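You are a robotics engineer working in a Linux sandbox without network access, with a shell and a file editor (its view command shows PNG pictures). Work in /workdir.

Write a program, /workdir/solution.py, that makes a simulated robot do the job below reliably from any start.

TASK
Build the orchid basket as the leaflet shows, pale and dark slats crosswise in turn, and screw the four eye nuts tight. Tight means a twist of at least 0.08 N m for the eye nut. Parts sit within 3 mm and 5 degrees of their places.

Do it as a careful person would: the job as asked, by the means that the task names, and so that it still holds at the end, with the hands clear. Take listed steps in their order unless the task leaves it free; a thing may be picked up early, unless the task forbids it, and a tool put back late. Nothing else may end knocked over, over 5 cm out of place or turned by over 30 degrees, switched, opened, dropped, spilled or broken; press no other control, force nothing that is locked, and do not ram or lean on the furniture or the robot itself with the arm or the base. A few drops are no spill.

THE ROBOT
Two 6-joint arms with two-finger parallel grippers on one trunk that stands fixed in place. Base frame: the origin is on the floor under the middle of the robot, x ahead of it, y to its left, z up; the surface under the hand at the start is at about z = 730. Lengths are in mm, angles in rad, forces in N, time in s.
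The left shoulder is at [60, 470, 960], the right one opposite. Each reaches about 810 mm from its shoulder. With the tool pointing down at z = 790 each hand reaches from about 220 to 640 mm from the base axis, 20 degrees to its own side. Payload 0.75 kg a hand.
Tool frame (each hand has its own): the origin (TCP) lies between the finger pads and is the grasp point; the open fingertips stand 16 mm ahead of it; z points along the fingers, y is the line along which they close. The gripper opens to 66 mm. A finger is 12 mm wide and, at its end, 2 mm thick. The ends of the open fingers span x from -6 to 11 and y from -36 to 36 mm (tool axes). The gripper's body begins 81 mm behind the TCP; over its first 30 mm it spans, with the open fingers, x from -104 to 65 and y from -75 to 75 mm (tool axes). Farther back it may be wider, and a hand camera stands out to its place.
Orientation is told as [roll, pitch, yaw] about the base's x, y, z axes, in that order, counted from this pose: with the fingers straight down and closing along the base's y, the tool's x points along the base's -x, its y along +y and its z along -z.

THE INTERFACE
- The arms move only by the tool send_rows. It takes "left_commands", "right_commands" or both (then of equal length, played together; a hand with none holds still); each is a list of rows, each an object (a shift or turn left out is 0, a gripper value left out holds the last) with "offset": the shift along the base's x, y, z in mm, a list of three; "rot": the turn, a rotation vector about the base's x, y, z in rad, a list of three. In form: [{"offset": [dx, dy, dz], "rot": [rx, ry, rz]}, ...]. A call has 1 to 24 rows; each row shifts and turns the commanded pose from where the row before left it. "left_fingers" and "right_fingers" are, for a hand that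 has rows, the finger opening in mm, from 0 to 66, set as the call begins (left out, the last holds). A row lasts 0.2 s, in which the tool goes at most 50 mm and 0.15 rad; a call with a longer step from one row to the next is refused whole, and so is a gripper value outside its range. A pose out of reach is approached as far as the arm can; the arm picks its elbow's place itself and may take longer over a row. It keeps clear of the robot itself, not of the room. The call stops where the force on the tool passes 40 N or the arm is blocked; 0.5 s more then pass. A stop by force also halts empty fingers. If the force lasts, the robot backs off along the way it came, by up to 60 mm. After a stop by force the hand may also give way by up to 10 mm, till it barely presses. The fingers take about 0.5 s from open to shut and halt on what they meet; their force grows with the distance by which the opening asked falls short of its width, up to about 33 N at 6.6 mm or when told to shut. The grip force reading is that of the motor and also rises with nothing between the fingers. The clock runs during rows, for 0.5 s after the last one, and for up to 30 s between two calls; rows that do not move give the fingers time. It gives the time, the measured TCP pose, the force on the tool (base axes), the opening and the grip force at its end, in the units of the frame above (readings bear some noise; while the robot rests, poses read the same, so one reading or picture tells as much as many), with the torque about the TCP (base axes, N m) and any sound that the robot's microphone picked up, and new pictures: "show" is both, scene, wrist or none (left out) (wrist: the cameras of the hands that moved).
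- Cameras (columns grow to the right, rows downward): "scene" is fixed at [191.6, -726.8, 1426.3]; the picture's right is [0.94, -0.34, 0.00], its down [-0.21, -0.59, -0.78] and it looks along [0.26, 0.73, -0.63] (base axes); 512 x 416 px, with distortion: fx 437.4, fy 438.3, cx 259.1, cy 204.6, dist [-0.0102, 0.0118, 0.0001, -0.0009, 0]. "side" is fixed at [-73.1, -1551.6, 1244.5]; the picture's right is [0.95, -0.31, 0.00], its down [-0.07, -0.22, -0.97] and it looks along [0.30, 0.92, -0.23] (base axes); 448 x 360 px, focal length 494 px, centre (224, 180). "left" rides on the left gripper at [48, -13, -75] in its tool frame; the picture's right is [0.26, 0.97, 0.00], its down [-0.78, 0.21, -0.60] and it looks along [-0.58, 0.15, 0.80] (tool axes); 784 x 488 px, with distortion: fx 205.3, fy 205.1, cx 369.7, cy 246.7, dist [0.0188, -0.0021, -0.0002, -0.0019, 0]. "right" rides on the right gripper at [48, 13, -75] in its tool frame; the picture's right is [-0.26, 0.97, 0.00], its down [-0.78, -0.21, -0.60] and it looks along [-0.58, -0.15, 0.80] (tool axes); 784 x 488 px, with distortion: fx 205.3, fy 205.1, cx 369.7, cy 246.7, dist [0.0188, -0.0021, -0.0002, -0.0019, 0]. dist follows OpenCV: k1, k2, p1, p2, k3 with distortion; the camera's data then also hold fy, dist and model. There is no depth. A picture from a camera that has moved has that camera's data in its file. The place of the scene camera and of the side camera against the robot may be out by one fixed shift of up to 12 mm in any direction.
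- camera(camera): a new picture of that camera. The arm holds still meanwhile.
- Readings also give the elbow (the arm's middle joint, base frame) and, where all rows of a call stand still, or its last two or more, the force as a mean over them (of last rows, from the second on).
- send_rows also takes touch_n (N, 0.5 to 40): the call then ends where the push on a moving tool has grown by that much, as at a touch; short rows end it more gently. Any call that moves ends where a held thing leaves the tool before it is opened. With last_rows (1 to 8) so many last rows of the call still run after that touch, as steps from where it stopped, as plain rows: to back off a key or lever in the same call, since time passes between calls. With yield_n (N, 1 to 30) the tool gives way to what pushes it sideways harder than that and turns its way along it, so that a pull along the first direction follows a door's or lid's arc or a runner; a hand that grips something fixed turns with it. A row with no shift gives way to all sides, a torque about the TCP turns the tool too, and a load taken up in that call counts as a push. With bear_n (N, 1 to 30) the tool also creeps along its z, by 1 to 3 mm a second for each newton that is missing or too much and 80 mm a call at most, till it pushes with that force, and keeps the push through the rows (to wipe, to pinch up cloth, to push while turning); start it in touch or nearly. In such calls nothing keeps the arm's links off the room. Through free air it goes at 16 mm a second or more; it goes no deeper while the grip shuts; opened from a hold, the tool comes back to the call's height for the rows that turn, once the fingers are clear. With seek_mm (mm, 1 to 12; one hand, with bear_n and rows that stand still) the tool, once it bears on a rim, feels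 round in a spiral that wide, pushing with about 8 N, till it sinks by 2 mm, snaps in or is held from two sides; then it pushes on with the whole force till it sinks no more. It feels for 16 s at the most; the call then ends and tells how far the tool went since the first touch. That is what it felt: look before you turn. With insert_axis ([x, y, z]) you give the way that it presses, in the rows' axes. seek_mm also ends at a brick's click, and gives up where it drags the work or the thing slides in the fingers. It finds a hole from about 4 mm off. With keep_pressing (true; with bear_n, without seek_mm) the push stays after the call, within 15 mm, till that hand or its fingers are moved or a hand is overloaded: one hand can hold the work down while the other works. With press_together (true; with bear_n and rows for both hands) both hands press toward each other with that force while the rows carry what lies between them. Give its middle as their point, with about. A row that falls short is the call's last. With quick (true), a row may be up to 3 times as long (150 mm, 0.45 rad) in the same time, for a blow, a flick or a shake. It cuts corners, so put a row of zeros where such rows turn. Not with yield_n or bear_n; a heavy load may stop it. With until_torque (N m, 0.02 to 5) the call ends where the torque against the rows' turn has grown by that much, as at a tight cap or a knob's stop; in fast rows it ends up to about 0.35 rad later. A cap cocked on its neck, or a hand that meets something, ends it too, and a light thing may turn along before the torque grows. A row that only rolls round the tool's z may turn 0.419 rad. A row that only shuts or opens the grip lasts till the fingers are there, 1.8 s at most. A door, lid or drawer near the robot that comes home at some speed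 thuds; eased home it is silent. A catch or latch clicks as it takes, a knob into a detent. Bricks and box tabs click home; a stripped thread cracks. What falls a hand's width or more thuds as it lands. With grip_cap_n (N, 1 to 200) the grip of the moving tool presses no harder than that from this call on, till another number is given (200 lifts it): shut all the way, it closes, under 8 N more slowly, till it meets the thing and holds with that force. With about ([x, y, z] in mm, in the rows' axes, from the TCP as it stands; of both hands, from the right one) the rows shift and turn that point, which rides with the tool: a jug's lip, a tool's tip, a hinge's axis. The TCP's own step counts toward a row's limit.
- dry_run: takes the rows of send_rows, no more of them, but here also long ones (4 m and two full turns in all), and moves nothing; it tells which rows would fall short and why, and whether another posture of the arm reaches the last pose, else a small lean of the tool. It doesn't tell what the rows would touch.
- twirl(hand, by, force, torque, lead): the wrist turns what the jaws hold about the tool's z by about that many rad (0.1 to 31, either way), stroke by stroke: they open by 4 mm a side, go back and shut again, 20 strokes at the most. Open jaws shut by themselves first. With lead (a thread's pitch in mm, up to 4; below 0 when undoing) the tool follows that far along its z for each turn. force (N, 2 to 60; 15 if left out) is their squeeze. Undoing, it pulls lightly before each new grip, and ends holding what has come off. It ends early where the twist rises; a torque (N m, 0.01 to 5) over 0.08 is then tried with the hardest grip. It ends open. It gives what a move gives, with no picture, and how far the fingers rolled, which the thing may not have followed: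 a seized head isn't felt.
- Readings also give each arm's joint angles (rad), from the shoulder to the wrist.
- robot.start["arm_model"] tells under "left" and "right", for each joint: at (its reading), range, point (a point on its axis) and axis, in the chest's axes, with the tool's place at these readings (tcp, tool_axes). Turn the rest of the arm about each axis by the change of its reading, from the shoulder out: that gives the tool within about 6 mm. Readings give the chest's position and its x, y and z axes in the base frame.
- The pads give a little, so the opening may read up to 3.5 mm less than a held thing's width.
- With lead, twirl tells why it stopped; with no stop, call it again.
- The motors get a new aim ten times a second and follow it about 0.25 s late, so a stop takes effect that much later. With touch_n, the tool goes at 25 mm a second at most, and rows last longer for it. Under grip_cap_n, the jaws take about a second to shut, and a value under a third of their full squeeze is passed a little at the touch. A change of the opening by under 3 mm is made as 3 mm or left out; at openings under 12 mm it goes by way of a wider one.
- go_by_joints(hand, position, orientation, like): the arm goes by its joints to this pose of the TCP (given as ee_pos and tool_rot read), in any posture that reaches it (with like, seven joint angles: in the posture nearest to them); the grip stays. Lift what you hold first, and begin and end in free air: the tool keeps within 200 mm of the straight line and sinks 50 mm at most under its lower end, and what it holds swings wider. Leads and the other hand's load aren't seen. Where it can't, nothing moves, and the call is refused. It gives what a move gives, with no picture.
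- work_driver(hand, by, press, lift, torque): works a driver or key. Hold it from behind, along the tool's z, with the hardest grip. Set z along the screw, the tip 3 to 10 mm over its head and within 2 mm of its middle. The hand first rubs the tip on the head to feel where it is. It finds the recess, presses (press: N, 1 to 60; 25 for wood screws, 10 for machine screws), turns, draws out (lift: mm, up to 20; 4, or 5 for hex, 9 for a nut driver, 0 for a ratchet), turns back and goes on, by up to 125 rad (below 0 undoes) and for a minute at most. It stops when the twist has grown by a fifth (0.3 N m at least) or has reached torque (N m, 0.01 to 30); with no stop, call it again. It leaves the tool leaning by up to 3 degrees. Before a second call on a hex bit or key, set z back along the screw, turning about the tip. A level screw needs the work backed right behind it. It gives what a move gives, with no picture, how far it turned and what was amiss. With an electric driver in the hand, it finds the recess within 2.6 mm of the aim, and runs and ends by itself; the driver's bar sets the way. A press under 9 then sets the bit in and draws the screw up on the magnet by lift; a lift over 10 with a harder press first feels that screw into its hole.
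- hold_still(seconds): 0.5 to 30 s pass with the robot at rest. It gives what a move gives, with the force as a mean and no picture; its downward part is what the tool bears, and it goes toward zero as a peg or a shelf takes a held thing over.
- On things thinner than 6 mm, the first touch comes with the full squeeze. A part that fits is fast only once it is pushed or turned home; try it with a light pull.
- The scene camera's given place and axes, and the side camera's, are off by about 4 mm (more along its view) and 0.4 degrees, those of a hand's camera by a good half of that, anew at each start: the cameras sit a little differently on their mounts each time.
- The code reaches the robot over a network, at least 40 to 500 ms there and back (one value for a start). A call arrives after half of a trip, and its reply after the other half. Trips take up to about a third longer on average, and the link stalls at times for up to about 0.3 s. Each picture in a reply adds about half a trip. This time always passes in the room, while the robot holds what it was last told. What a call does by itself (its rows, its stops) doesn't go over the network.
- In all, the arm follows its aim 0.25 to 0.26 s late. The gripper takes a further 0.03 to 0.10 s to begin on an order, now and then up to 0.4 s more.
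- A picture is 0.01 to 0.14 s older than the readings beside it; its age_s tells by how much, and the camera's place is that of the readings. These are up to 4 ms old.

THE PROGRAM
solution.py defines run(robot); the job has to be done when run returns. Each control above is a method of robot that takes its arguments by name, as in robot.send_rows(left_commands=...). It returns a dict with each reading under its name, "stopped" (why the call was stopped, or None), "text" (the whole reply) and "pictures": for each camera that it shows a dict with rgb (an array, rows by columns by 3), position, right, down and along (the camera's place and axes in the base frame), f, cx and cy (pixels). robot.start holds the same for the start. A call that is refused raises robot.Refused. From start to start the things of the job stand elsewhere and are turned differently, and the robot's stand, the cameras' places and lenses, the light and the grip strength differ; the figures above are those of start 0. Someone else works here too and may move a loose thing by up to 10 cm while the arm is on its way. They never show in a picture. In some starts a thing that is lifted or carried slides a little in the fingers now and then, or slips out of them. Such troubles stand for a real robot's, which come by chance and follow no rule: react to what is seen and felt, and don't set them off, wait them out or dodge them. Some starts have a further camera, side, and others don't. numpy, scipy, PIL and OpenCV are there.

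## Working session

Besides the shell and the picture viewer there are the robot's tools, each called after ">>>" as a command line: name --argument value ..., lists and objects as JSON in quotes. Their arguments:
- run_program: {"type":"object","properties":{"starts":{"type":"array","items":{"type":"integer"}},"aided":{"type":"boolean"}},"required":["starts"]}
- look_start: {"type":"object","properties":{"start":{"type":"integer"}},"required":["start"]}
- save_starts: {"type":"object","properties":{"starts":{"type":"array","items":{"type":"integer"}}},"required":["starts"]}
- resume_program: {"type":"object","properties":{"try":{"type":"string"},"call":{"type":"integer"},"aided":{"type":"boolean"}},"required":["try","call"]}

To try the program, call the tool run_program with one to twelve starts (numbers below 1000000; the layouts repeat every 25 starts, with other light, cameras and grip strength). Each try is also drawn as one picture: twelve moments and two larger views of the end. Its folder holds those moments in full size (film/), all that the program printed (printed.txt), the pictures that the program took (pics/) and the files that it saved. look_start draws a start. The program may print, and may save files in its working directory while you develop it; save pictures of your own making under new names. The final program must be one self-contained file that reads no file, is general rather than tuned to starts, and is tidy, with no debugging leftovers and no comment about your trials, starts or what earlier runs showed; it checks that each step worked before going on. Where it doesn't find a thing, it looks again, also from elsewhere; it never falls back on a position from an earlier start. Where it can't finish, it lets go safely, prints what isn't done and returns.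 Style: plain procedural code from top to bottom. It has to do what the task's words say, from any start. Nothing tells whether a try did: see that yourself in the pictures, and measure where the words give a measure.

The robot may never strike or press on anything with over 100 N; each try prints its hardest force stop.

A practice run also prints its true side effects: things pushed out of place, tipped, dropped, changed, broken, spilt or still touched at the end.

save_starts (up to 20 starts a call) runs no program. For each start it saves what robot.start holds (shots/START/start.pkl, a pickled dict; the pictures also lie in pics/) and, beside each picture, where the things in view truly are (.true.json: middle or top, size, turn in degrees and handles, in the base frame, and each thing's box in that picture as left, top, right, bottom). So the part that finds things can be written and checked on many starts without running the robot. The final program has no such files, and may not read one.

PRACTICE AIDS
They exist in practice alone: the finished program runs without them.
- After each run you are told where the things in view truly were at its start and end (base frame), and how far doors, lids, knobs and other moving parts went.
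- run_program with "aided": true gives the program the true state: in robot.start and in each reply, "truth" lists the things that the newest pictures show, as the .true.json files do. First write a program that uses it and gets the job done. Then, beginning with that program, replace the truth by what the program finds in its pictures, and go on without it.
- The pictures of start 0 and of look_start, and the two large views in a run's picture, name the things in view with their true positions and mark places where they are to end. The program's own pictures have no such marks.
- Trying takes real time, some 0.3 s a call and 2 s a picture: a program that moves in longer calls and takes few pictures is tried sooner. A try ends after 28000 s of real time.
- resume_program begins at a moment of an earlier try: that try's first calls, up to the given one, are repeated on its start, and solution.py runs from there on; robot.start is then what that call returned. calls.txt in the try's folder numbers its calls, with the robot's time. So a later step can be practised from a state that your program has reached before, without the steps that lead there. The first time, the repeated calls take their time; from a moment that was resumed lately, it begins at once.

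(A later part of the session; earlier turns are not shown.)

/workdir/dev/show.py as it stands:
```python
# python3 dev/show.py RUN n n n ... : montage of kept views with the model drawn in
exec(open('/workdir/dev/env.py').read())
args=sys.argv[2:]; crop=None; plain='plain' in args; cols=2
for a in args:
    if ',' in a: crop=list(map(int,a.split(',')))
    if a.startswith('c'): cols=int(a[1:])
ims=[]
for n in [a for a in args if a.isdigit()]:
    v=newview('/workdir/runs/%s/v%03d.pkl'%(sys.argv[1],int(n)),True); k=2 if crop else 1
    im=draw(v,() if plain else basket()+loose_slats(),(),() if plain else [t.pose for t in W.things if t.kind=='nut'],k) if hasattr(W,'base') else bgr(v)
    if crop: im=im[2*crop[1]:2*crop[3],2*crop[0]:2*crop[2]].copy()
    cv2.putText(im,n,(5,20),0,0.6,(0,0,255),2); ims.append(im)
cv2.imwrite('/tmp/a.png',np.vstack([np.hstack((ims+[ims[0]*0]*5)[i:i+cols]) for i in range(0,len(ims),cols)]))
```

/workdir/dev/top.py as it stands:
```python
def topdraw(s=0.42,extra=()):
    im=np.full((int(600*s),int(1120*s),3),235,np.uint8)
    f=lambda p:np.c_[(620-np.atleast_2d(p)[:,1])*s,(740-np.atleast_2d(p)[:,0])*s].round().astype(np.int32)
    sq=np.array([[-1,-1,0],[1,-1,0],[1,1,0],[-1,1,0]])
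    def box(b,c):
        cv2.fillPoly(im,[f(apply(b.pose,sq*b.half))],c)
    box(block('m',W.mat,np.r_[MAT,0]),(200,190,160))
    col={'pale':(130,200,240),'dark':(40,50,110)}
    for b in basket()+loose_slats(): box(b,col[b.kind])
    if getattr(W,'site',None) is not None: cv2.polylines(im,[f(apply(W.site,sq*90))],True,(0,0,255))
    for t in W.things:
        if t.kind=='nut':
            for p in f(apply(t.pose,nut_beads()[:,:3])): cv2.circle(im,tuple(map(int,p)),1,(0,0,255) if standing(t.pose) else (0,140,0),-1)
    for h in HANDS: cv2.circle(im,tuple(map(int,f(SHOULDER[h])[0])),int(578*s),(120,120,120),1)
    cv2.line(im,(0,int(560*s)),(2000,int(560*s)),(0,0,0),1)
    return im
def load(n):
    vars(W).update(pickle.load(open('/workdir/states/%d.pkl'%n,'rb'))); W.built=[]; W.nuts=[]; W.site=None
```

```bash
cd /workdir; grep -v "settle\|^\[v\|^opened" runs/018_start8/log.txt | cut -c1-250
```

```text
== pick left nut [549.98 183.94 739.  ] lean 0.0 [ 0.  0. 31.]
  go left [549.98 183.74 820.  ] [-0.54  0.91  0.93  0.03  1.29  2.5 ] [-2.77 -0.47 -4.64]
sight nut [550.01 183.39 739.02] [ -0.02  -0.55   0.02  -5.66   1.05 -14.67] 0.87
strange 0
closed [-0.52 -0.01 -0.25] [ 0.44 -0.2   1.67  3.58 -0.75 -0.72] (array([ 2.5, -1.1,  6.5]), array([0.07, 0.34, 0.  ]), 5.6, 21.3)
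  go left [550.02 183.37 820.02] [-0.54  0.91  0.93  0.03  1.29  2.52] [ 0.95 -1.12  0.56]
  go left [476.75 145.15 915.53] [-0.67  0.64  1.09  0.03  1.39 -2.59] [1.54 0.94 1.94]
held nut [  0.07  -0.02   1.22  28.3   -1.92 -30.91] 0.92 (array([ 15. , -10.4,  -0.4]), array([ 0.14,  0.25, -0.01]), 5.6, 21.2)
base [392.47 184.76 740.43] [ 0.64  0.06  0.33 -1.8  -6.58 -2.99] 0.77
on [ 0.32 -0.56 -3.55] q6 -2.602 cmd -2.605 (array([ 2.7, -1.9,  8.2]), array([0.04, 0.27, 0.01]), 5.9, 21.2) None 
base [392.9  184.93 739.58] [ 0.05 -0.46 -0.86  0.51  0.98 -6.57] 0.72
   nut at [ 0.84 -0.91 -1.98] [-0.05 -0.    1.  ] -1.22 0.92
turned [-0.15 -0.85 -3.36] q6 2.587 cmd 2.597 (array([-1.6,  1.6,  6. ]), array([ 0.03, -0.1 ,  0.03]), 5.6, 21.1) None 
base [392.91 184.43 739.83] [-0.48  0.12  0.25 -0.65 -1.97  8.48] 0.75
   nut at [-0.74 -0.16 -2.27] [-0.01  0.    1.  ] -0.1 0.88
closed [-0.4  -0.37 -5.48] q6 -0.557 cmd -0.559 (array([0.6, 0.6, 6.5]), array([ 0.09,  0.25, -0.01]), 5.6, 21.0) None 
turned [ 0.31 -0.27 -5.91] q6 2.594 cmd 2.598 (array([ 1.1, -1.2,  4.6]), array([0.15, 0.  , 0.03]), 5.6, 21.2) None 
closed [-0.01 -0.14 -3.49] q6 -0.552 cmd -0.554 (array([ 2. , -0.9,  7.7]), array([0.1 , 0.29, 0.01]), 5.6, 21.0) None 
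turned [-0.23 -0.24 -3.91] q6 2.594 cmd 2.598 (array([-4.3,  4.6,  5.5]), array([-0.12, -0.2 ,  0.03]), 5.6, 21.0) None 
closed [ 0.44  0.23 -4.66] q6 -0.545 cmd -0.553 (array([ 3.9, -2.7,  8.2]), array([ 0.16,  0.46, -0.03]), 5.6, 21.2) None 
turned [ 0.12  0.23 -5.01] q6 2.581 cmd 2.592 (array([-7.8,  5.9,  2.6]), array([-0.14, -0.37,  0.02]), 5.6, 20.9) None 
base [393.38 185.12 739.67] [ 0.55 -0.63 -0.16  0.17 -2.12  0.68] 0.76
   nut at [-0.72  0.07 -3.24] [-0.01  0.01  1.  ] 3.04 0.89
closed [-1.07 -0.37 -6.36] q6 -0.564 cmd -0.566 (array([-10.7,   9.1,   0.1]), array([-0.26, -0.21, -0.03]), 5.6, 20.7) None 
turned [-0.48 -0.52 -6.77] q6 2.595 cmd 2.598 (array([-9.8,  8.3,  0. ]), array([-0.17, -0.38,  0.04]), 5.6, 21.1) None 
closed [ 0.36 -0.14 -4.98] q6 -0.546 cmd -0.552 (array([ 1.8, -0.8,  8.3]), array([ 0.14,  0.37, -0.03]), 5.6, 21.0) None 
turned [-0.45  0.17 -5.48] q6 2.587 cmd 2.594 (array([-5.3,  3.5,  6. ]), array([ 0.03, -0.21,  0.03]), 5.6, 21.1) None 
closed [-0.02  0.11 -6.77] q6 -0.559 cmd -0.56 (array([ 2.4, -1.1,  6.6]), array([0.07, 0.33, 0.  ]), 5.6, 21.5) None 
turned [-0.    0.18 -7.17] q6 2.595 cmd 2.599 (array([-9.3,  9.1,  2.2]), array([-0.19, -0.39,  0.02]), 5.6, 21.0) None 
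base [393.98 185.69 739.73] [ 0.4  -0.73  0.06  0.73  1.53  3.48] 0.71
   nut at [-0.84 -0.31 -4.75] [-0.01  0.01  1.  ] 3.03 0.89
closed [-0.34 -0.65 -6.48] q6 -0.543 cmd -0.552 (array([ 2.5, -0.9,  7.6]), array([0.14, 0.43, 0.01]), 5.6, 20.8) None 
turned [-0.54 -0.79 -6.89] q6 2.583 cmd 2.591 (array([-5.6,  6.1,  4.7]), array([-0.22, -0.35,  0.04]), 5.6, 20.5) None 
closed [ 0.32 -0.12 -7.08] q6 -0.565 cmd -0.564 (array([ 2.7, -0.8,  7.4]), array([ 0.09,  0.38, -0.04]), 5.6, 20.8) None 
turned [-0.06  0.09 -7.59] q6 2.594 cmd 2.601 (array([-3.2,  2.2,  5.9]), array([-0.09, -0.13,  0.03]), 5.6, 21.2) None 
closed [ 0.46 -0.19 -6.86] q6 -0.55 cmd -0.553 (array([ 1.7, -0.7,  7.6]), array([0.09, 0.4 , 0.  ]), 5.6, 21.4) None 
turned [-0.06 -0.1  -7.38] q6 2.585 cmd 2.597 (array([-0.7,  1.4,  6.9]), array([-0.08,  0.1 ,  0.06]), 5.6, 20.8) None 
base [394.6  186.37 740.95] [ 0.49 -0.78  1.23 -0.69  1.4  -1.89] 0.73
   nut at [-0.82 -0.47 -6.39] [-0.01  0.01  1.  ] 3.04 0.89
closed [-0.4  -0.33 -9.84] q6 -0.56 cmd -0.562 (array([-0.8,  0.2,  5.7]), array([ 0.09,  0.33, -0.03]), 5.6, 20.6) None 
turned [ -0.3   -0.46 -10.07] q6 2.59 cmd 2.598 (array([-10.5,   8.9,   0.8]), array([-0.21, -0.46,  0.02]), 5.6, 21.0) None 
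closed [ 0.15  0.2  -7.45] q6 -0.553 cmd -0.557 (array([ 1.5, -0.1,  7.3]), array([0.11, 0.36, 0.01]), 5.6, 20.9) None 
 part [-0.16 -0.17 -7.55] q6 -0.038 cmd -0.032 (array([-0.5,  0.7,  3. ]), array([0.17, 0.  , 0.07]), 5.6, 21.1) None 
 part [ 0.25 -0.43 -7.66] q6 0.487 cmd 0.493 (array([-2.8,  3.3,  6.6]), array([-0.01, -0.17,  0.03]), 5.6, 20.9) None 
 part [-0.23 -0.42 -7.77] q6 1.011 cmd 1.018 (array([-2.7,  1.4,  7.4]), array([0.27, 0.07, 0.01]), 5.6, 21.2) None 
 part [ 0.15 -0.3  -7.99] q6 1.536 cmd 1.543 (array([-3.8,  2.9,  5.9]), array([ 0.05, -0.17,  0.01]), 5.6, 20.9) None 
 part [ 0.29 -0.38 -8.07] q6 2.056 cmd 2.068 (array([0.2, 0. , 6.9]), array([ 0.01, -0.15,  0.03]), 5.6, 20.9) None 
 part [ 0.16 -0.25 -8.07] q6 2.583 cmd 2.593 (array([0.7, 0.5, 6.7]), array([ 0.11, -0.06,  0.04]), 5.6, 21.2) None 
base [394.73 186.77 740.76] [ 0.36 -0.22 -0.19 -0.32  1.71  2.39] 0.55
   nut at [-0.7  -0.63 -7.38] [-0.01  0.01  1.  ] 3.06 0.89
closed [-0.54 -0.86 -8.29] q6 -0.562 cmd -0.564 (array([ 1.3, -0.2,  3.8]), array([0.15, 0.36, 0.02]), 5.6, 20.5) None 
 part [-0.17 -0.87 -8.6 ] q6 -0.044 cmd -0.039 (array([ 0.4, -0.9,  8.1]), array([0.15, 0.3 , 0.07]), 5.6, 20.8) None 
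 part [ 0.21 -0.78 -8.71] q6 0.478 cmd 0.486 (array([ 5.3, -3.4, 10.3]), array([0.22, 0.36, 0.11]), 5.6, 20.9) None 
 part [ 0.07 -0.77 -8.72] q6 1.005 cmd 1.011 (array([-2.8,  2.5,  4.9]), array([ 0.2 , -0.01,  0.07]), 5.6, 20.5) None 
 part [ 0.77 -1.01 -9.23] q6 1.531 cmd 1.536 (array([ 0.8, -1.7,  7.3]), array([ 0.13, -0.02,  0.06]), 5.6, 21.1) None 
 part [ 0.81 -1.02 -9.23] q6 2.053 cmd 2.061 (array([-1.5,  1.6,  5.2]), array([0.24, 0.03, 0.05]), 5.6, 20.4) None 
 part [ 1.2  -1.3  -9.33] q6 2.576 cmd 2.586 (array([1.2, 0. , 4.9]), array([ 0.02, -0.11,  0.06]), 5.6, 21.5) None 
base [394.53 187.65 740.32] [ 0.9  -0.04 -0.44 -0.61 -0.56 -2.8 ] 0.52
   nut at [-0.25 -0.61 -6.86] [-0.01  0.01  1.  ] 3.08 0.88
closed [ 0.33 -0.51 -8.95] q6 -0.565 cmd -0.571 (array([ 1.1, -0.1,  4.5]), array([0.12, 0.39, 0.01]), 5.6, 21.3) None 
 part [ 0.59 -0.88 -9.48] q6 -0.058 cmd -0.046 (array([ 3.2, -2. ,  5.2]), array([0.15, 0.37, 0.09]), 5.6, 21.2) None 
 part [ 1.24 -0.83 -9.89] q6 0.466 cmd 0.479 (array([ 1.6, -0.2,  4. ]), array([ 0.03, -0.07,  0.08]), 5.6, 21.0) None 
 part [  1.36  -0.82 -10.1 ] q6 0.991 cmd 1.004 (array([ 3.9, -2.9,  7.6]), array([ 0.02, -0.06,  0.11]), 5.6, 21.1) None 
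 part [  1.01  -0.75 -10.09] q6 1.513 cmd 1.529 (array([-0.5,  2. ,  3. ]), array([ 0.12, -0.08,  0.12]), 5.6, 21.5) None 
STOP 890 stopped in row 7 (left hand): the torque grew by the amount asked; the commanded pose is now the measured one
 part [  1.21  -1.21 -10.31] q6 2.014 cmd 2.014 (array([ 2.2, -1.9,  3.4]), array([ 0.05, -0.08,  0.05]), 5.6, 20.8) stopped in row 7 (left hand): the torque grew by the amount asked; the commanded pose is now the measured one 
time_s: 1897.4
left_ee_pos: [482.1, 136.6, 879.5]
left_tool_rot: [0.007, 0.038, -2.702]
left_force: [2.2, -1.9, 3.4]
left_torque: [0.05, -0.08, 0.05]
left_grip_width: 5.6
left_finger_force: 20.8
left_joint angles: [0.681, 0.712, 0.0, 1.093, -0.033, 1.314, -2.014]
left_elbow: [246.8, 318.0, 1147.9]
right_ee_pos: [268.2, -431.9, 982.3]
right_tool_rot: [0.077, 0.016, -0.082]
right_force: [0.0, -0.3, 0.1]
right_torque: [0.01, -0.02, 0.01]
right_grip_width: 40.9
right_finger_force: 0.0
right_joint angles: [0.106, -0.459, 0.0, 2.278, 0.082, 1.325, 0.168]
right_elbow: [-18.9, -477.8, 1254.9]
left joints allow a turn about the tool's z of: [1.047, -5.061]
chest position: [-0.2, -0.1, 960.0]
chest axes: [[1.0, 0.0, 0.0001], [0.0, 1.0, 0.0], [-0.0001, 0.0, 1.0]]
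stopped in row 7 (left hand): the torque grew by the amount asked; the commanded pose is now the measured one
STOP 892 stopped in row 3 (left hand): the torque grew by the amount asked; the commanded pose is now the measured one
 part [  0.96  -2.06 -10.27] q6 2.18 cmd 2.179 (array([ 2.6, -2.3,  1.1]), array([ 0.15,  0.05, -0.03]), 5.6, 20.8) stopped in row 3 (left hand): the torque grew by the amount asked; the commanded pose is now the measured one 
time_s: 1900.4
left_ee_pos: [481.9, 136.0, 879.5]
left_tool_rot: [0.007, 0.035, -2.864]
left_force: [2.6, -2.3, 1.1]
left_torque: [0.15, 0.05, -0.03]
left_grip_width: 5.6
left_finger_force: 20.8
left_joint angles: [0.679, 0.712, 0.0, 1.093, -0.026, 1.312, -2.18]
left_elbow: [248.0, 318.9, 1147.9]
right_ee_pos: [268.2, -431.9, 982.3]
right_tool_rot: [0.077, 0.016, -0.082]
right_force: [0.2, 0.7, 0.3]
right_torque: [0.01, 0.0, -0.01]
right_grip_width: 40.9
right_finger_force: 0.1
right_joint angles: [0.106, -0.459, 0.0, 2.278, 0.082, 1.325, 0.168]
right_elbow: [-18.9, -477.8, 1254.9]
left joints allow a turn about the tool's z of: [0.873, -5.236]
chest position: [-0.1, -0.1, 960.0]
chest axes: [[1.0, 0.0, 0.0], [0.0, 1.0, 0.0], [0.0, 0.0, 1.0]]
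stopped in row 3 (left hand): the torque grew by the amount asked; the commanded pose is now the measured one
base [393.68 189.2  741.33] [  1.72   0.42   1.02   1.64  -2.18 -39.28] 0.63
   nut at [ 0.52  1.38 -7.12] [-0.01  0.01  1.  ] -2.79 0.88
closed [  2.42   2.2  -10.54] q6 -0.976 cmd -0.977 (array([0.4, 1.3, 4.9]), array([0.09, 0.31, 0.06]), 5.6, 20.7) None 
 part [  1.65   1.45 -10.35] q6 -0.475 cmd -0.452 (array([-1.2,  0.7,  3.8]), array([0.21, 0.32, 0.32]), 5.6, 21.2) None 
 part [  1.51   0.69 -10.96] q6 0.049 cmd 0.073 (array([ 5.8, -6.2,  5.6]), array([0.26, 0.37, 0.32]), 5.9, 20.6) None 
 part [  0.43   1.15 -11.53] q6 0.571 cmd 0.598 (array([-1.7, -0.5,  3.8]), array([0.19, 0.15, 0.34]), 5.9, 21.2) None 
 part [ -0.72   0.1  -11.72] q6 1.086 cmd 1.123 (array([ 0.3, -2.2,  4. ]), array([0.15, 0.4 , 0.47]), 7.1, 21.2) None 
 part [ -0.71   0.34 -12.02] q6 1.614 cmd 1.648 (array([ 0.1, -3.2,  5.7]), array([0.44, 0.28, 0.41]), 7.1, 21.1) None 
 part [ -0.63   0.7  -11.99] q6 2.14 cmd 2.173 (array([-3.6,  1.1,  4.3]), array([-0.01, -0.1 ,  0.48]), 7.4, 20.9) None 
base [393.66 188.45 739.38] [-0.72  0.19 -1.96 -0.45 -3.02  0.45] 0.05
TROUBLE base
```

```bash
cd /workdir; grep -n -B14 -A6 "TROUBLE" runs/016_start6/log.txt | grep -v "^--" | cut -c1-200 | head -120
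```

```text
359-lowered 1.0 [ 0.05 -0.56  0.81 -6.11 -1.3   2.75] (array([ 0.4, -1.4,  3.9]), array([ 0.32,  0.16, -0.03]), 14.8, 25.4)
360-  go left [285.62  85.65 850.64] [-1.03  0.46  1.64 -0.03  1.05 -1.05] [ 2.13 -0.7   2.8 ]
361-[v057 call 251 t=415 cpu=30]
362-seated [-0.28  1.09 -0.35 -0.29  0.83  1.3 ] 0.87
363-plan work pale [ 471.86 -107.52] [381.13 -14.95]
364-== pick left pale [ 471.86 -107.52  745.86] lean -0.3 [-33.93   7.03  13.5 ]
365-  go left [ 437.91 -100.62  809.39] [-0.98  1.04  0.8  -0.01  0.75  2.06] [0.28 1.29 0.95]
366-[v058 call 253 t=425 cpu=31]
367-sight pale [ 471.39 -106.72  745.42] [-0.46  0.8  -0.44 -5.01  0.67  0.06] 1.0
368-strange 0
369-  settle [ 0.61 -0.32  3.82] [ 0.46 -8.45  6.23  0.15 -4.21 -3.52]
370-  settle [-0.51 -0.29  0.49] [ 0.02 -1.07  0.44 -4.63  0.71 14.37]
371-closed [ 0.1  -1.09  2.87] [ 0.7   3.08 -3.17 -4.82  3.06  6.61] (array([-4.9,  6.6,  8.4]), array([ 0.39,  0.11, -0.02]), 16.2, 26.0)
372-STOP 260 stopped in row 5 (left hand): the held thing left the tool; the commanded pose is now the measured one
373:TROUBLE the hand met something 260
374-  go left [270. 440. 980.] [-0.14 -0.46  2.29 -0.02  1.31 -0.15] [ 4.31 -6.04 23.15]
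375-  go left [270. 440. 980.] [-0.14 -0.46  2.29 -0.02  1.31 -0.15] [ 4.7  -5.63 22.66]
376-  go right [ 300. -110.  990.] [0.94 0.29 1.42 0.09 1.5  1.03] [-0.32 -2.01 -3.09]
377-[v059 call 264 t=448 cpu=31]
378-  go right [400. -60. 960.] [ 0.87  0.53  1.15  0.01  1.33 -0.03] [ 1.21 -1.67 -2.24]
379-[v060 call 265 t=452 cpu=31]
625-lowered 1.0 [ 0.46 -0.35  0.69  0.34  3.7   2.51] (array([1.9, 0.3, 7.5]), array([0.28, 0.16, 0.06]), 14.8, 26.0)
626-  go left [282.6  230.57 877.2 ] [-0.83  0.07  2.14 -0.    0.9  -0.86] [-0.04 -0.04  1.79]
627-[v101 call 434 t=778 cpu=54]
628-seated [0.15 0.83 0.26 0.15 0.73 1.1 ] 0.86
629-plan work dark [471.79 -63.81] [393.1  -25.43]
630-== pick right dark [471.79 -63.81 745.39] lean 0 [ 2.98 -0.   11.61]
631-  go left [270. 440. 980.] [-0.14 -0.46  2.29 -0.02  1.31 -0.15] [-0.25 -0.8   1.32]
632-  go right [474.79 -63.8  807.  ] [0.77 1.01 0.77 0.01 1.38 0.77] [-3.03 -1.27  2.5 ]
633-[v102 call 436 t=789 cpu=55]
634-sight dark [471.69 -63.54 745.67] [-0.1   0.27  0.28  2.33  4.82 -0.92] 1.0
635-strange 0
636-  settle [0.71 0.44 2.01] [ 0.24 -1.43 -4.12 -1.73  2.9   3.79]
637-  settle [ 0.03 -0.08 -0.2 ] [-1.19 -0.16  1.01  3.19 -1.12 -8.94]
638-closed [-0.43  0.01 -0.51] [ 0.52 -0.32  1.61 -2.43  3.96 -7.1 ] (array([-1.9, -1.2,  4.8]), array([-0.01,  0.02, -0.01]), 0.0, 20.8)
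639:TROUBLE the fingers have missed a part 442
640-  go right [ 270. -440.  980.] [ 0.14 -0.46  2.29  0.01  1.33  0.14] [ 0.91 -1.23  1.12]
641-  go left [270. 440. 980.] [-0.14 -0.46  2.29 -0.02  1.31 -0.15] [-1.64  0.8   1.06]
642-  go right [ 300. -110.  990.] [0.94 0.29 1.42 0.09 1.5  1.03] [ 1.08  0.2  -0.6 ]
643-[v103 call 445 t=805 cpu=55]
644-  go right [400. -60. 960.] [ 0.87  0.53  1.15  0.01  1.33 -0.03] [ 2.11 -0.76  0.14]
645-[v104 call 446 t=809 cpu=55]
898-  settle [0.73 0.37 0.58] [-1.24 -2.84 -2.2   4.01 -0.08 -2.14]
899-down [ -3.04  -2.91   0.18   7.09   1.99 -10.42] (array([-6. ,  2. , 13.5]), array([ 0.  ,  0.14, -0.09]), 27.0, 26.2)
900-  go left [330.31 386.14 819.72] [ 0.16  0.51  2.07 -0.72  1.34  2.68] [1.51 0.01 1.25]
901-[v147 call 625 t=1158 cpu=82]
902-sight nut [325.67 383.07 739.45] [  -5.39   -2.26    0.45    1.99  -21.42 3138.2 ] 0.66
903-stands True
904-== pick left nut [325.67 383.07 739.45] lean 0.0 [ 0.  0. 28.]
905-  go left [325.51 382.72 817.45] [-0.32  0.11  2.36  0.    0.67  0.17] [2.79 0.53 4.23]
906-[v148 call 627 t=1169 cpu=83]
907-sight nut [326.98 383.47 738.99] [  -0.93   -1.     -0.47    1.97  -20.94 3119.01] 0.91
908-strange 0
909-  settle [-0.33 -0.44 -0.26] [-3.82  1.02 -0.2   5.23  0.36 -9.23]
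910-  settle [-0.13 -0.21 -0.08] [ 0.53  1.08 -1.52 -3.9   2.78  4.87]
911-closed [-0.19  0.25 -0.01] [ 0.28 -0.29  0.91  1.82  2.51  0.74] (array([-0.6,  0.3,  6.1]), array([0.01, 0.04, 0.03]), 9.6, 26.3)
912:TROUBLE the fingers have missed a part 633
913-  go left [270. 440. 980.] [-0.14 -0.46  2.29 -0.02  1.31 -0.15] [-0.89 -0.61  2.65]
914-  go left [270. 440. 980.] [-0.14 -0.46  2.29 -0.02  1.31 -0.15] [-1.31  0.1   2.74]
915-  go right [ 300. -110.  990.] [0.94 0.29 1.42 0.09 1.5  1.03] [ 0.87 -0.2   0.7 ]
916-[v149 call 636 t=1184 cpu=84]
917-  go right [400. -60. 960.] [ 0.87  0.53  1.15  0.01  1.33 -0.03] [ 1.01 -0.66  2.03]
918-[v150 call 637 t=1188 cpu=84]
964-  settle [ 0.53 -0.42  0.36] [-1.24 -2.3   2.16 -4.6  -3.4   1.09]
965-down [ -1.94  -4.72   0.72   9.93   2.03 -17.11] (array([-9.8,  0. , 11.5]), array([ 0.11,  0.07, -0.05]), 27.0, 25.9)
966-  go left [398.7  397.62 820.49] [ 0.25  0.5   2.09 -1.03  1.17  2.53] [1.43 0.21 1.94]
967-[v165 call 671 t=1298 cpu=101]
968-sight nut [395.77 393.62 739.35] [  -7.66   -1.      0.35    0.59  -19.59 3066.48] 0.84
969-stands True
970-== pick left nut [395.77 393.62 739.35] lean 0.0 [ 0.  0. 28.]
971-  go left [395.77 393.26 817.35] [-0.23  0.27  2.1  -0.    0.77 -0.18] [ 3.8  -1.31  6.31]
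972-[v166 call 673 t=1310 cpu=102]
973-sight nut [396.88 392.66 738.98] [  -1.18    0.88   -0.36    2.64  -16.45 3119.12] 0.9
974-strange 0
975-  settle [ 0.27 -1.    0.09] [-0.82  0.63 -1.77 -5.31  0.77 -3.11]
976-  settle [-0.31 -0.14 -0.07] [-1.89 -1.86  3.89  3.55 -5.53 -2.06]
977-closed [-0.86  0.69  0.18] [ 1.07 -0.61  1.12 -2.64 -1.63  3.37] (array([-2.5,  1.6,  8.7]), array([-0.03, -0.3 , -0.05]), 9.0, 25.6)
978:TROUBLE the fingers have missed a part 679
979-  go left [270. 440. 980.] [-0.14 -0.46  2.29 -0.02  1.31 -0.15] [-0.51 -1.22  2.74]
980-Done 16 [] 3
```

```bash
cd /workdir; grep -n -B9 -A1 "TROUBLE" runs/016_start0/log.txt | cut -c1-200 | head -70; cat dev/dry.py
```

```text
81-  go left [568.06 357.12 806.1 ] [-0.22  0.76  1.26 -0.03  1.13 -0.23] [1.82 0.17 3.42]
82-[v017 call 37 t=122 cpu=24]
83-sight pale [565.57 357.39 745.71] [ 0.25  0.2  -0.45  2.43  1.11 -3.57] 1.0
84-plan work pale [428.5  438.77] [571.69 445.89]
85-== pick left pale [428.5  438.77 745.94] lean 0 [-3.   -0.01 11.06]
86-  go left [431.49 438.5  807.  ] [-0.08  0.36  2.   -0.03  0.78  0.01] [ 4.01 -1.18  0.24]
87-[v018 call 38 t=125 cpu=24]
88-sight pale [428.47 438.89 745.88] [ 0.04 -0.12 -0.06 -2.98  0.7  -1.18] 1.0
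89-strange 668
90:TROUBLE something has been moved 38
91-  go left [270. 440. 980.] [-0.14 -0.46  2.29 -0.03  1.31 -0.14] [1.03 0.63 0.88]
--
611-  go left [318.14 433.07 896.91] [-0.12 -0.16  2.33 -0.06  0.96 -0.18] [0.97 0.04 1.7 ]
612-[v098 call 403 t=756 cpu=55]
613-  fits [0.71 0.88]
614-held pale [ -3.38   1.04  14.9  -11.48  17.66  -0.52] 0.71 (array([ 0.5,  1. , -7.6]), array([ 0.04, -0.23, -0.05]), 12.5, 32.8)
615-sight base [349.6  380.63 737.98] [-0.21  0.1   0.53  3.62  1.04 -2.85] 0.73
616-strange 0
617-  settle [ 0.17 -0.55  0.49  0.17 -0.59  0.22] [-3.45  0.72 -2.72  2.36  4.07 -4.82]
618-  settle [ 0.16  0.17 -0.74  0.15  0.23 -0.31] [ 1.41  0.24  2.56 -1.36 -5.88  1.98]
619-[v099 call 410 t=764 cpu=55]
620:TROUBLE a part has slipped out 410
621-  go left [270. 440. 980.] [-0.14 -0.46  2.29 -0.03  1.31 -0.14] [-0.77  1.53  1.  ]
--
892-[v144 call 603 t=1160 cpu=80]
893-seated [-0.   -0.24 -0.02 -0.01 -0.71 -1.83] 0.81
894-plan work dark [ 527.32 -109.58] [434.96  11.74]
895-== pick left dark [ 527.32 -109.58  745.77] lean -0.55 [-65.52   6.66  12.8 ]
896-  go left [ 461.74 -103.47  808.54] [-1.03  1.06  0.83  0.41  0.63  1.69] [-2.82  2.36 -2.13]
897-[v145 call 605 t=1172 cpu=81]
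898-sight dark [ 527.58 -109.42  745.27] [ 0.26  0.16 -0.5  -2.32 -1.99  3.67] 1.0
899-strange 0
900-  settle [ 0.34 -2.17  9.86] [ -0.38 -17.08   5.29  -3.73  -2.46  -1.85]
901:TROUBLE the hand is held off its place 607
902-  go left [270. 440. 980.] [-0.14 -0.46  2.29 -0.03  1.31 -0.14] [-1.54 -0.18  2.78]
--
940-nut [324.15 227.85 749.19] [ 0.87 -0.44 -0.23] 0.89 0.34907946
941-nut [558.2  167.29 748.94] [ 0.18 -0.96 -0.22] 0.86 0.36529353
942-plan work dark [ 527.37 -109.74] [434.96  11.74]
943-== pick left dark [ 527.37 -109.74  745.72] lean -0.55 [-65.56   6.7   12.88]
944-  go left [ 461.74 -103.58  808.54] [-1.03  1.06  0.83  0.41  0.63  1.69] [-3.48 -0.91  0.56]
945-[v160 call 632 t=1287 cpu=99]
946-sight dark [ 527.85 -109.57  744.94] [ 0.48  0.17 -0.78 -0.94 -0.05  4.08] 1.0
947-strange 0
948-  settle [ 0.72 -2.51  9.71] [ -1.54 -14.94   3.43   6.81  -3.4  -11.26]
949:TROUBLE the hand is held off its place 634
950-  go left [270. 440. 980.] [-0.14 -0.46  2.29 -0.03  1.31 -0.14] [ 0.79 -1.38  2.88]
# planner alone, with ideal motions
exec(open('/workdir/dev/env.py').read()); exec(open('/workdir/dev/top.py').read())
import builtins
P=builtins.print; W.quiet=1
POSE={}
def tool(h): return POSE[h]
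def go(h,*poses,**o):
    POSE[h]=poses[-1]
    if 'fingers' in o: W.reply[h+'_grip_width']=o['fingers']
def look(h,*poses,**o):
    if poses: go(h,*poses,**o)
    if W.held: W.held.thing.pose=tool(h)@W.held.grip
def settle(h,T,*a): POSE[h]=T
def step_to(h,T): POSE[h]=T
def set_fingers(h,w): W.reply[h+'_grip_width']=w
def sight(*a): pass
check_surroundings=check_held=check_seated=sight
def is_holding(): W.reply[W.held.hand+'_grip_width']=W.held.grasp.size; return True
def F(h): return 0
def screw_on(nut,grasp):
    pick('left',nut,grasp); W.things=[t for t in W.things if t is not nut]; W.nuts.append(len(W.nuts)); W.held=None
_pick=pick
def pick(h,t,g):
    LOG.append(h[0].upper()+t.kind[0]+('%+.1f'%g.lean if g.lean else '')); _pick(h,t,g)
ims=[]; WAY=None
_route=route
def route(h,e):
    global WAY; WAY=(h,tool(h)[:3,3],joints_for(h,tool(h)),e[:3,3],joints_for(h,e)); return _route(h,e)
for n in map(int,sys.argv[1:]):
    load(n); W.held=None; W.reply={h+'_grip_width':66 for h in HANDS}; LOG=[]
    for h in HANDS: POSE[h]=mirrored(h,*PARKED)
    t0=time.time(); shown=0
    try:
        choose_site(); LOG.append('%.0fs'%(time.time()-t0))
        while len(W.nuts)<4 and len(LOG)<70:
            k=len(W.built); next_step()
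            if len(W.built)>k: LOG[-1]+='*'
            if not shown and is_workable(W.base): shown=1; ims.append(topdraw(0.3)); cv2.putText(ims[-1],str(n),(5,20),0,0.6,(0,0,0),2)
    except Exception as e:
        import traceback
        P('FAIL',repr(e), WAY if 'way' in str(e) else '', '' if isinstance(e,Trouble) else traceback.format_exc()); ims.append(topdraw(0.3)); cv2.putText(ims[-1],str(n)+' fail',(5,20),0,0.6,(0,0,255),2)
    P(n,len(LOG),'%.0fs'%(time.time()-t0),' '.join(LOG),flush=True)
if ims: cv2.imwrite('/tmp/a%s.png'%sys.argv[1],np.vstack([np.hstack((ims+[ims[0]*0]*5)[i:i+4]) for i in range(0,len(ims),4)]))
```

```bash
cd /workdir; export OMP_NUM_THREADS=1; python3 dev/show.py 016_start0 17 18; grep -n "^pale\|^dark\|^nut" runs/016_start0/log.txt | head -45
```

```text
37:pale [ 529.22 -329.45  746.28] 0.6 0.91
38:pale [521.33 356.66 746.16] 0.7 0.92
39:pale [ 528.75 -285.3   746.35] 0.7 0.97
40:pale [438.54 180.6  746.2 ] -0.3 0.86
41:pale [ 528.31 -241.26  746.31] 0.7 0.84
42:pale [428.5  438.77 745.94] 174.8 0.9
43:pale [520.77 400.89 745.99] 0.6 0.9
44:pale [ 399.21 -232.82  746.05] 99.2 0.97
45:pale [ 527.45 -153.47  746.05] 0.6 0.88
46:pale [362.31  33.7  745.97] 90.7 0.85
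47:dark [ 529.82 -373.85  745.96] 0.4 0.96
48:dark [521.83 312.63 746.04] 0.7 0.82
49:dark [522.55 268.72 745.83] 0.7 0.95
50:dark [318.39  33.02 745.75] 90.7 0.97
51:dark [523.04 224.63 745.88] 0.7 1.0
52:dark [ 527.13 -109.54  745.87] 0.5 0.98
53:nut [ 301.17 -313.25  749.28] [ 0.59  0.78 -0.23] 0.89 0.39536527
54:nut [327.93 -96.26 749.46] [ 0.29  0.93 -0.23] 0.89 0.39447927
55:nut [348.25 352.95 749.12] [ 0.9  -0.36 -0.23] 0.88 0.34759554
56:nut [558.25 166.72 749.37] [ 0.2  -0.95 -0.24] 0.82 0.37808505
124:pale [438.64 180.67 746.37] -0.3 0.83
125:pale [ 529.33 -329.11  746.45] 0.6 0.93
126:pale [362.2   33.7  745.98] 90.6 0.84
127:pale [ 529.01 -285.26  746.29] 0.7 0.88
128:pale [ 528.21 -241.5   746.47] 0.5 0.81
129:pale [428.5  438.84 745.93] 174.9 0.84
130:pale [ 527.4  -153.47  746.15] 0.6 0.88
131:pale [ 399.32 -232.7   746.07] 99.2 0.95
132:pale [565.99 357.31 746.09] 0.5 0.87
133:pale [464.08 403.34 745.96] 0.8 0.86
134:dark [ 529.83 -373.86  745.96] 0.5 0.89
135:dark [521.9  312.84 746.03] 0.7 0.82
136:dark [522.58 268.82 745.87] 0.7 0.95
137:dark [318.34  33.05 745.7 ] 90.7 0.98
138:dark [523.03 224.67 746.13] 0.7 0.98
139:dark [ 526.92 -109.59  745.68] 0.5 0.92
140:nut [ 300.44 -312.59  749.05] [ 0.61  0.76 -0.23] 0.88 0.39073145
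141:nut [327.27 -95.68 749.37] [ 0.3   0.92 -0.23] 0.9 0.38753593
142:nut [348.88 353.73 749.02] [ 0.9  -0.38 -0.23] 0.69 0.3517517
143:nut [559.32 167.36 749.04] [ 0.17 -0.96 -0.23] 0.82 0.36810625
654:pale [ 529.35 -329.28  746.37] 0.7 0.88
655:pale [ 528.6  -241.39  746.21] 0.6 0.84
656:pale [ 529.07 -285.39  746.29] 0.7 0.9
657:pale [ 399.34 -232.82  746.02] 99.2 0.93
658:dark [ 529.95 -373.93  746.02] 0.5 0.91
```

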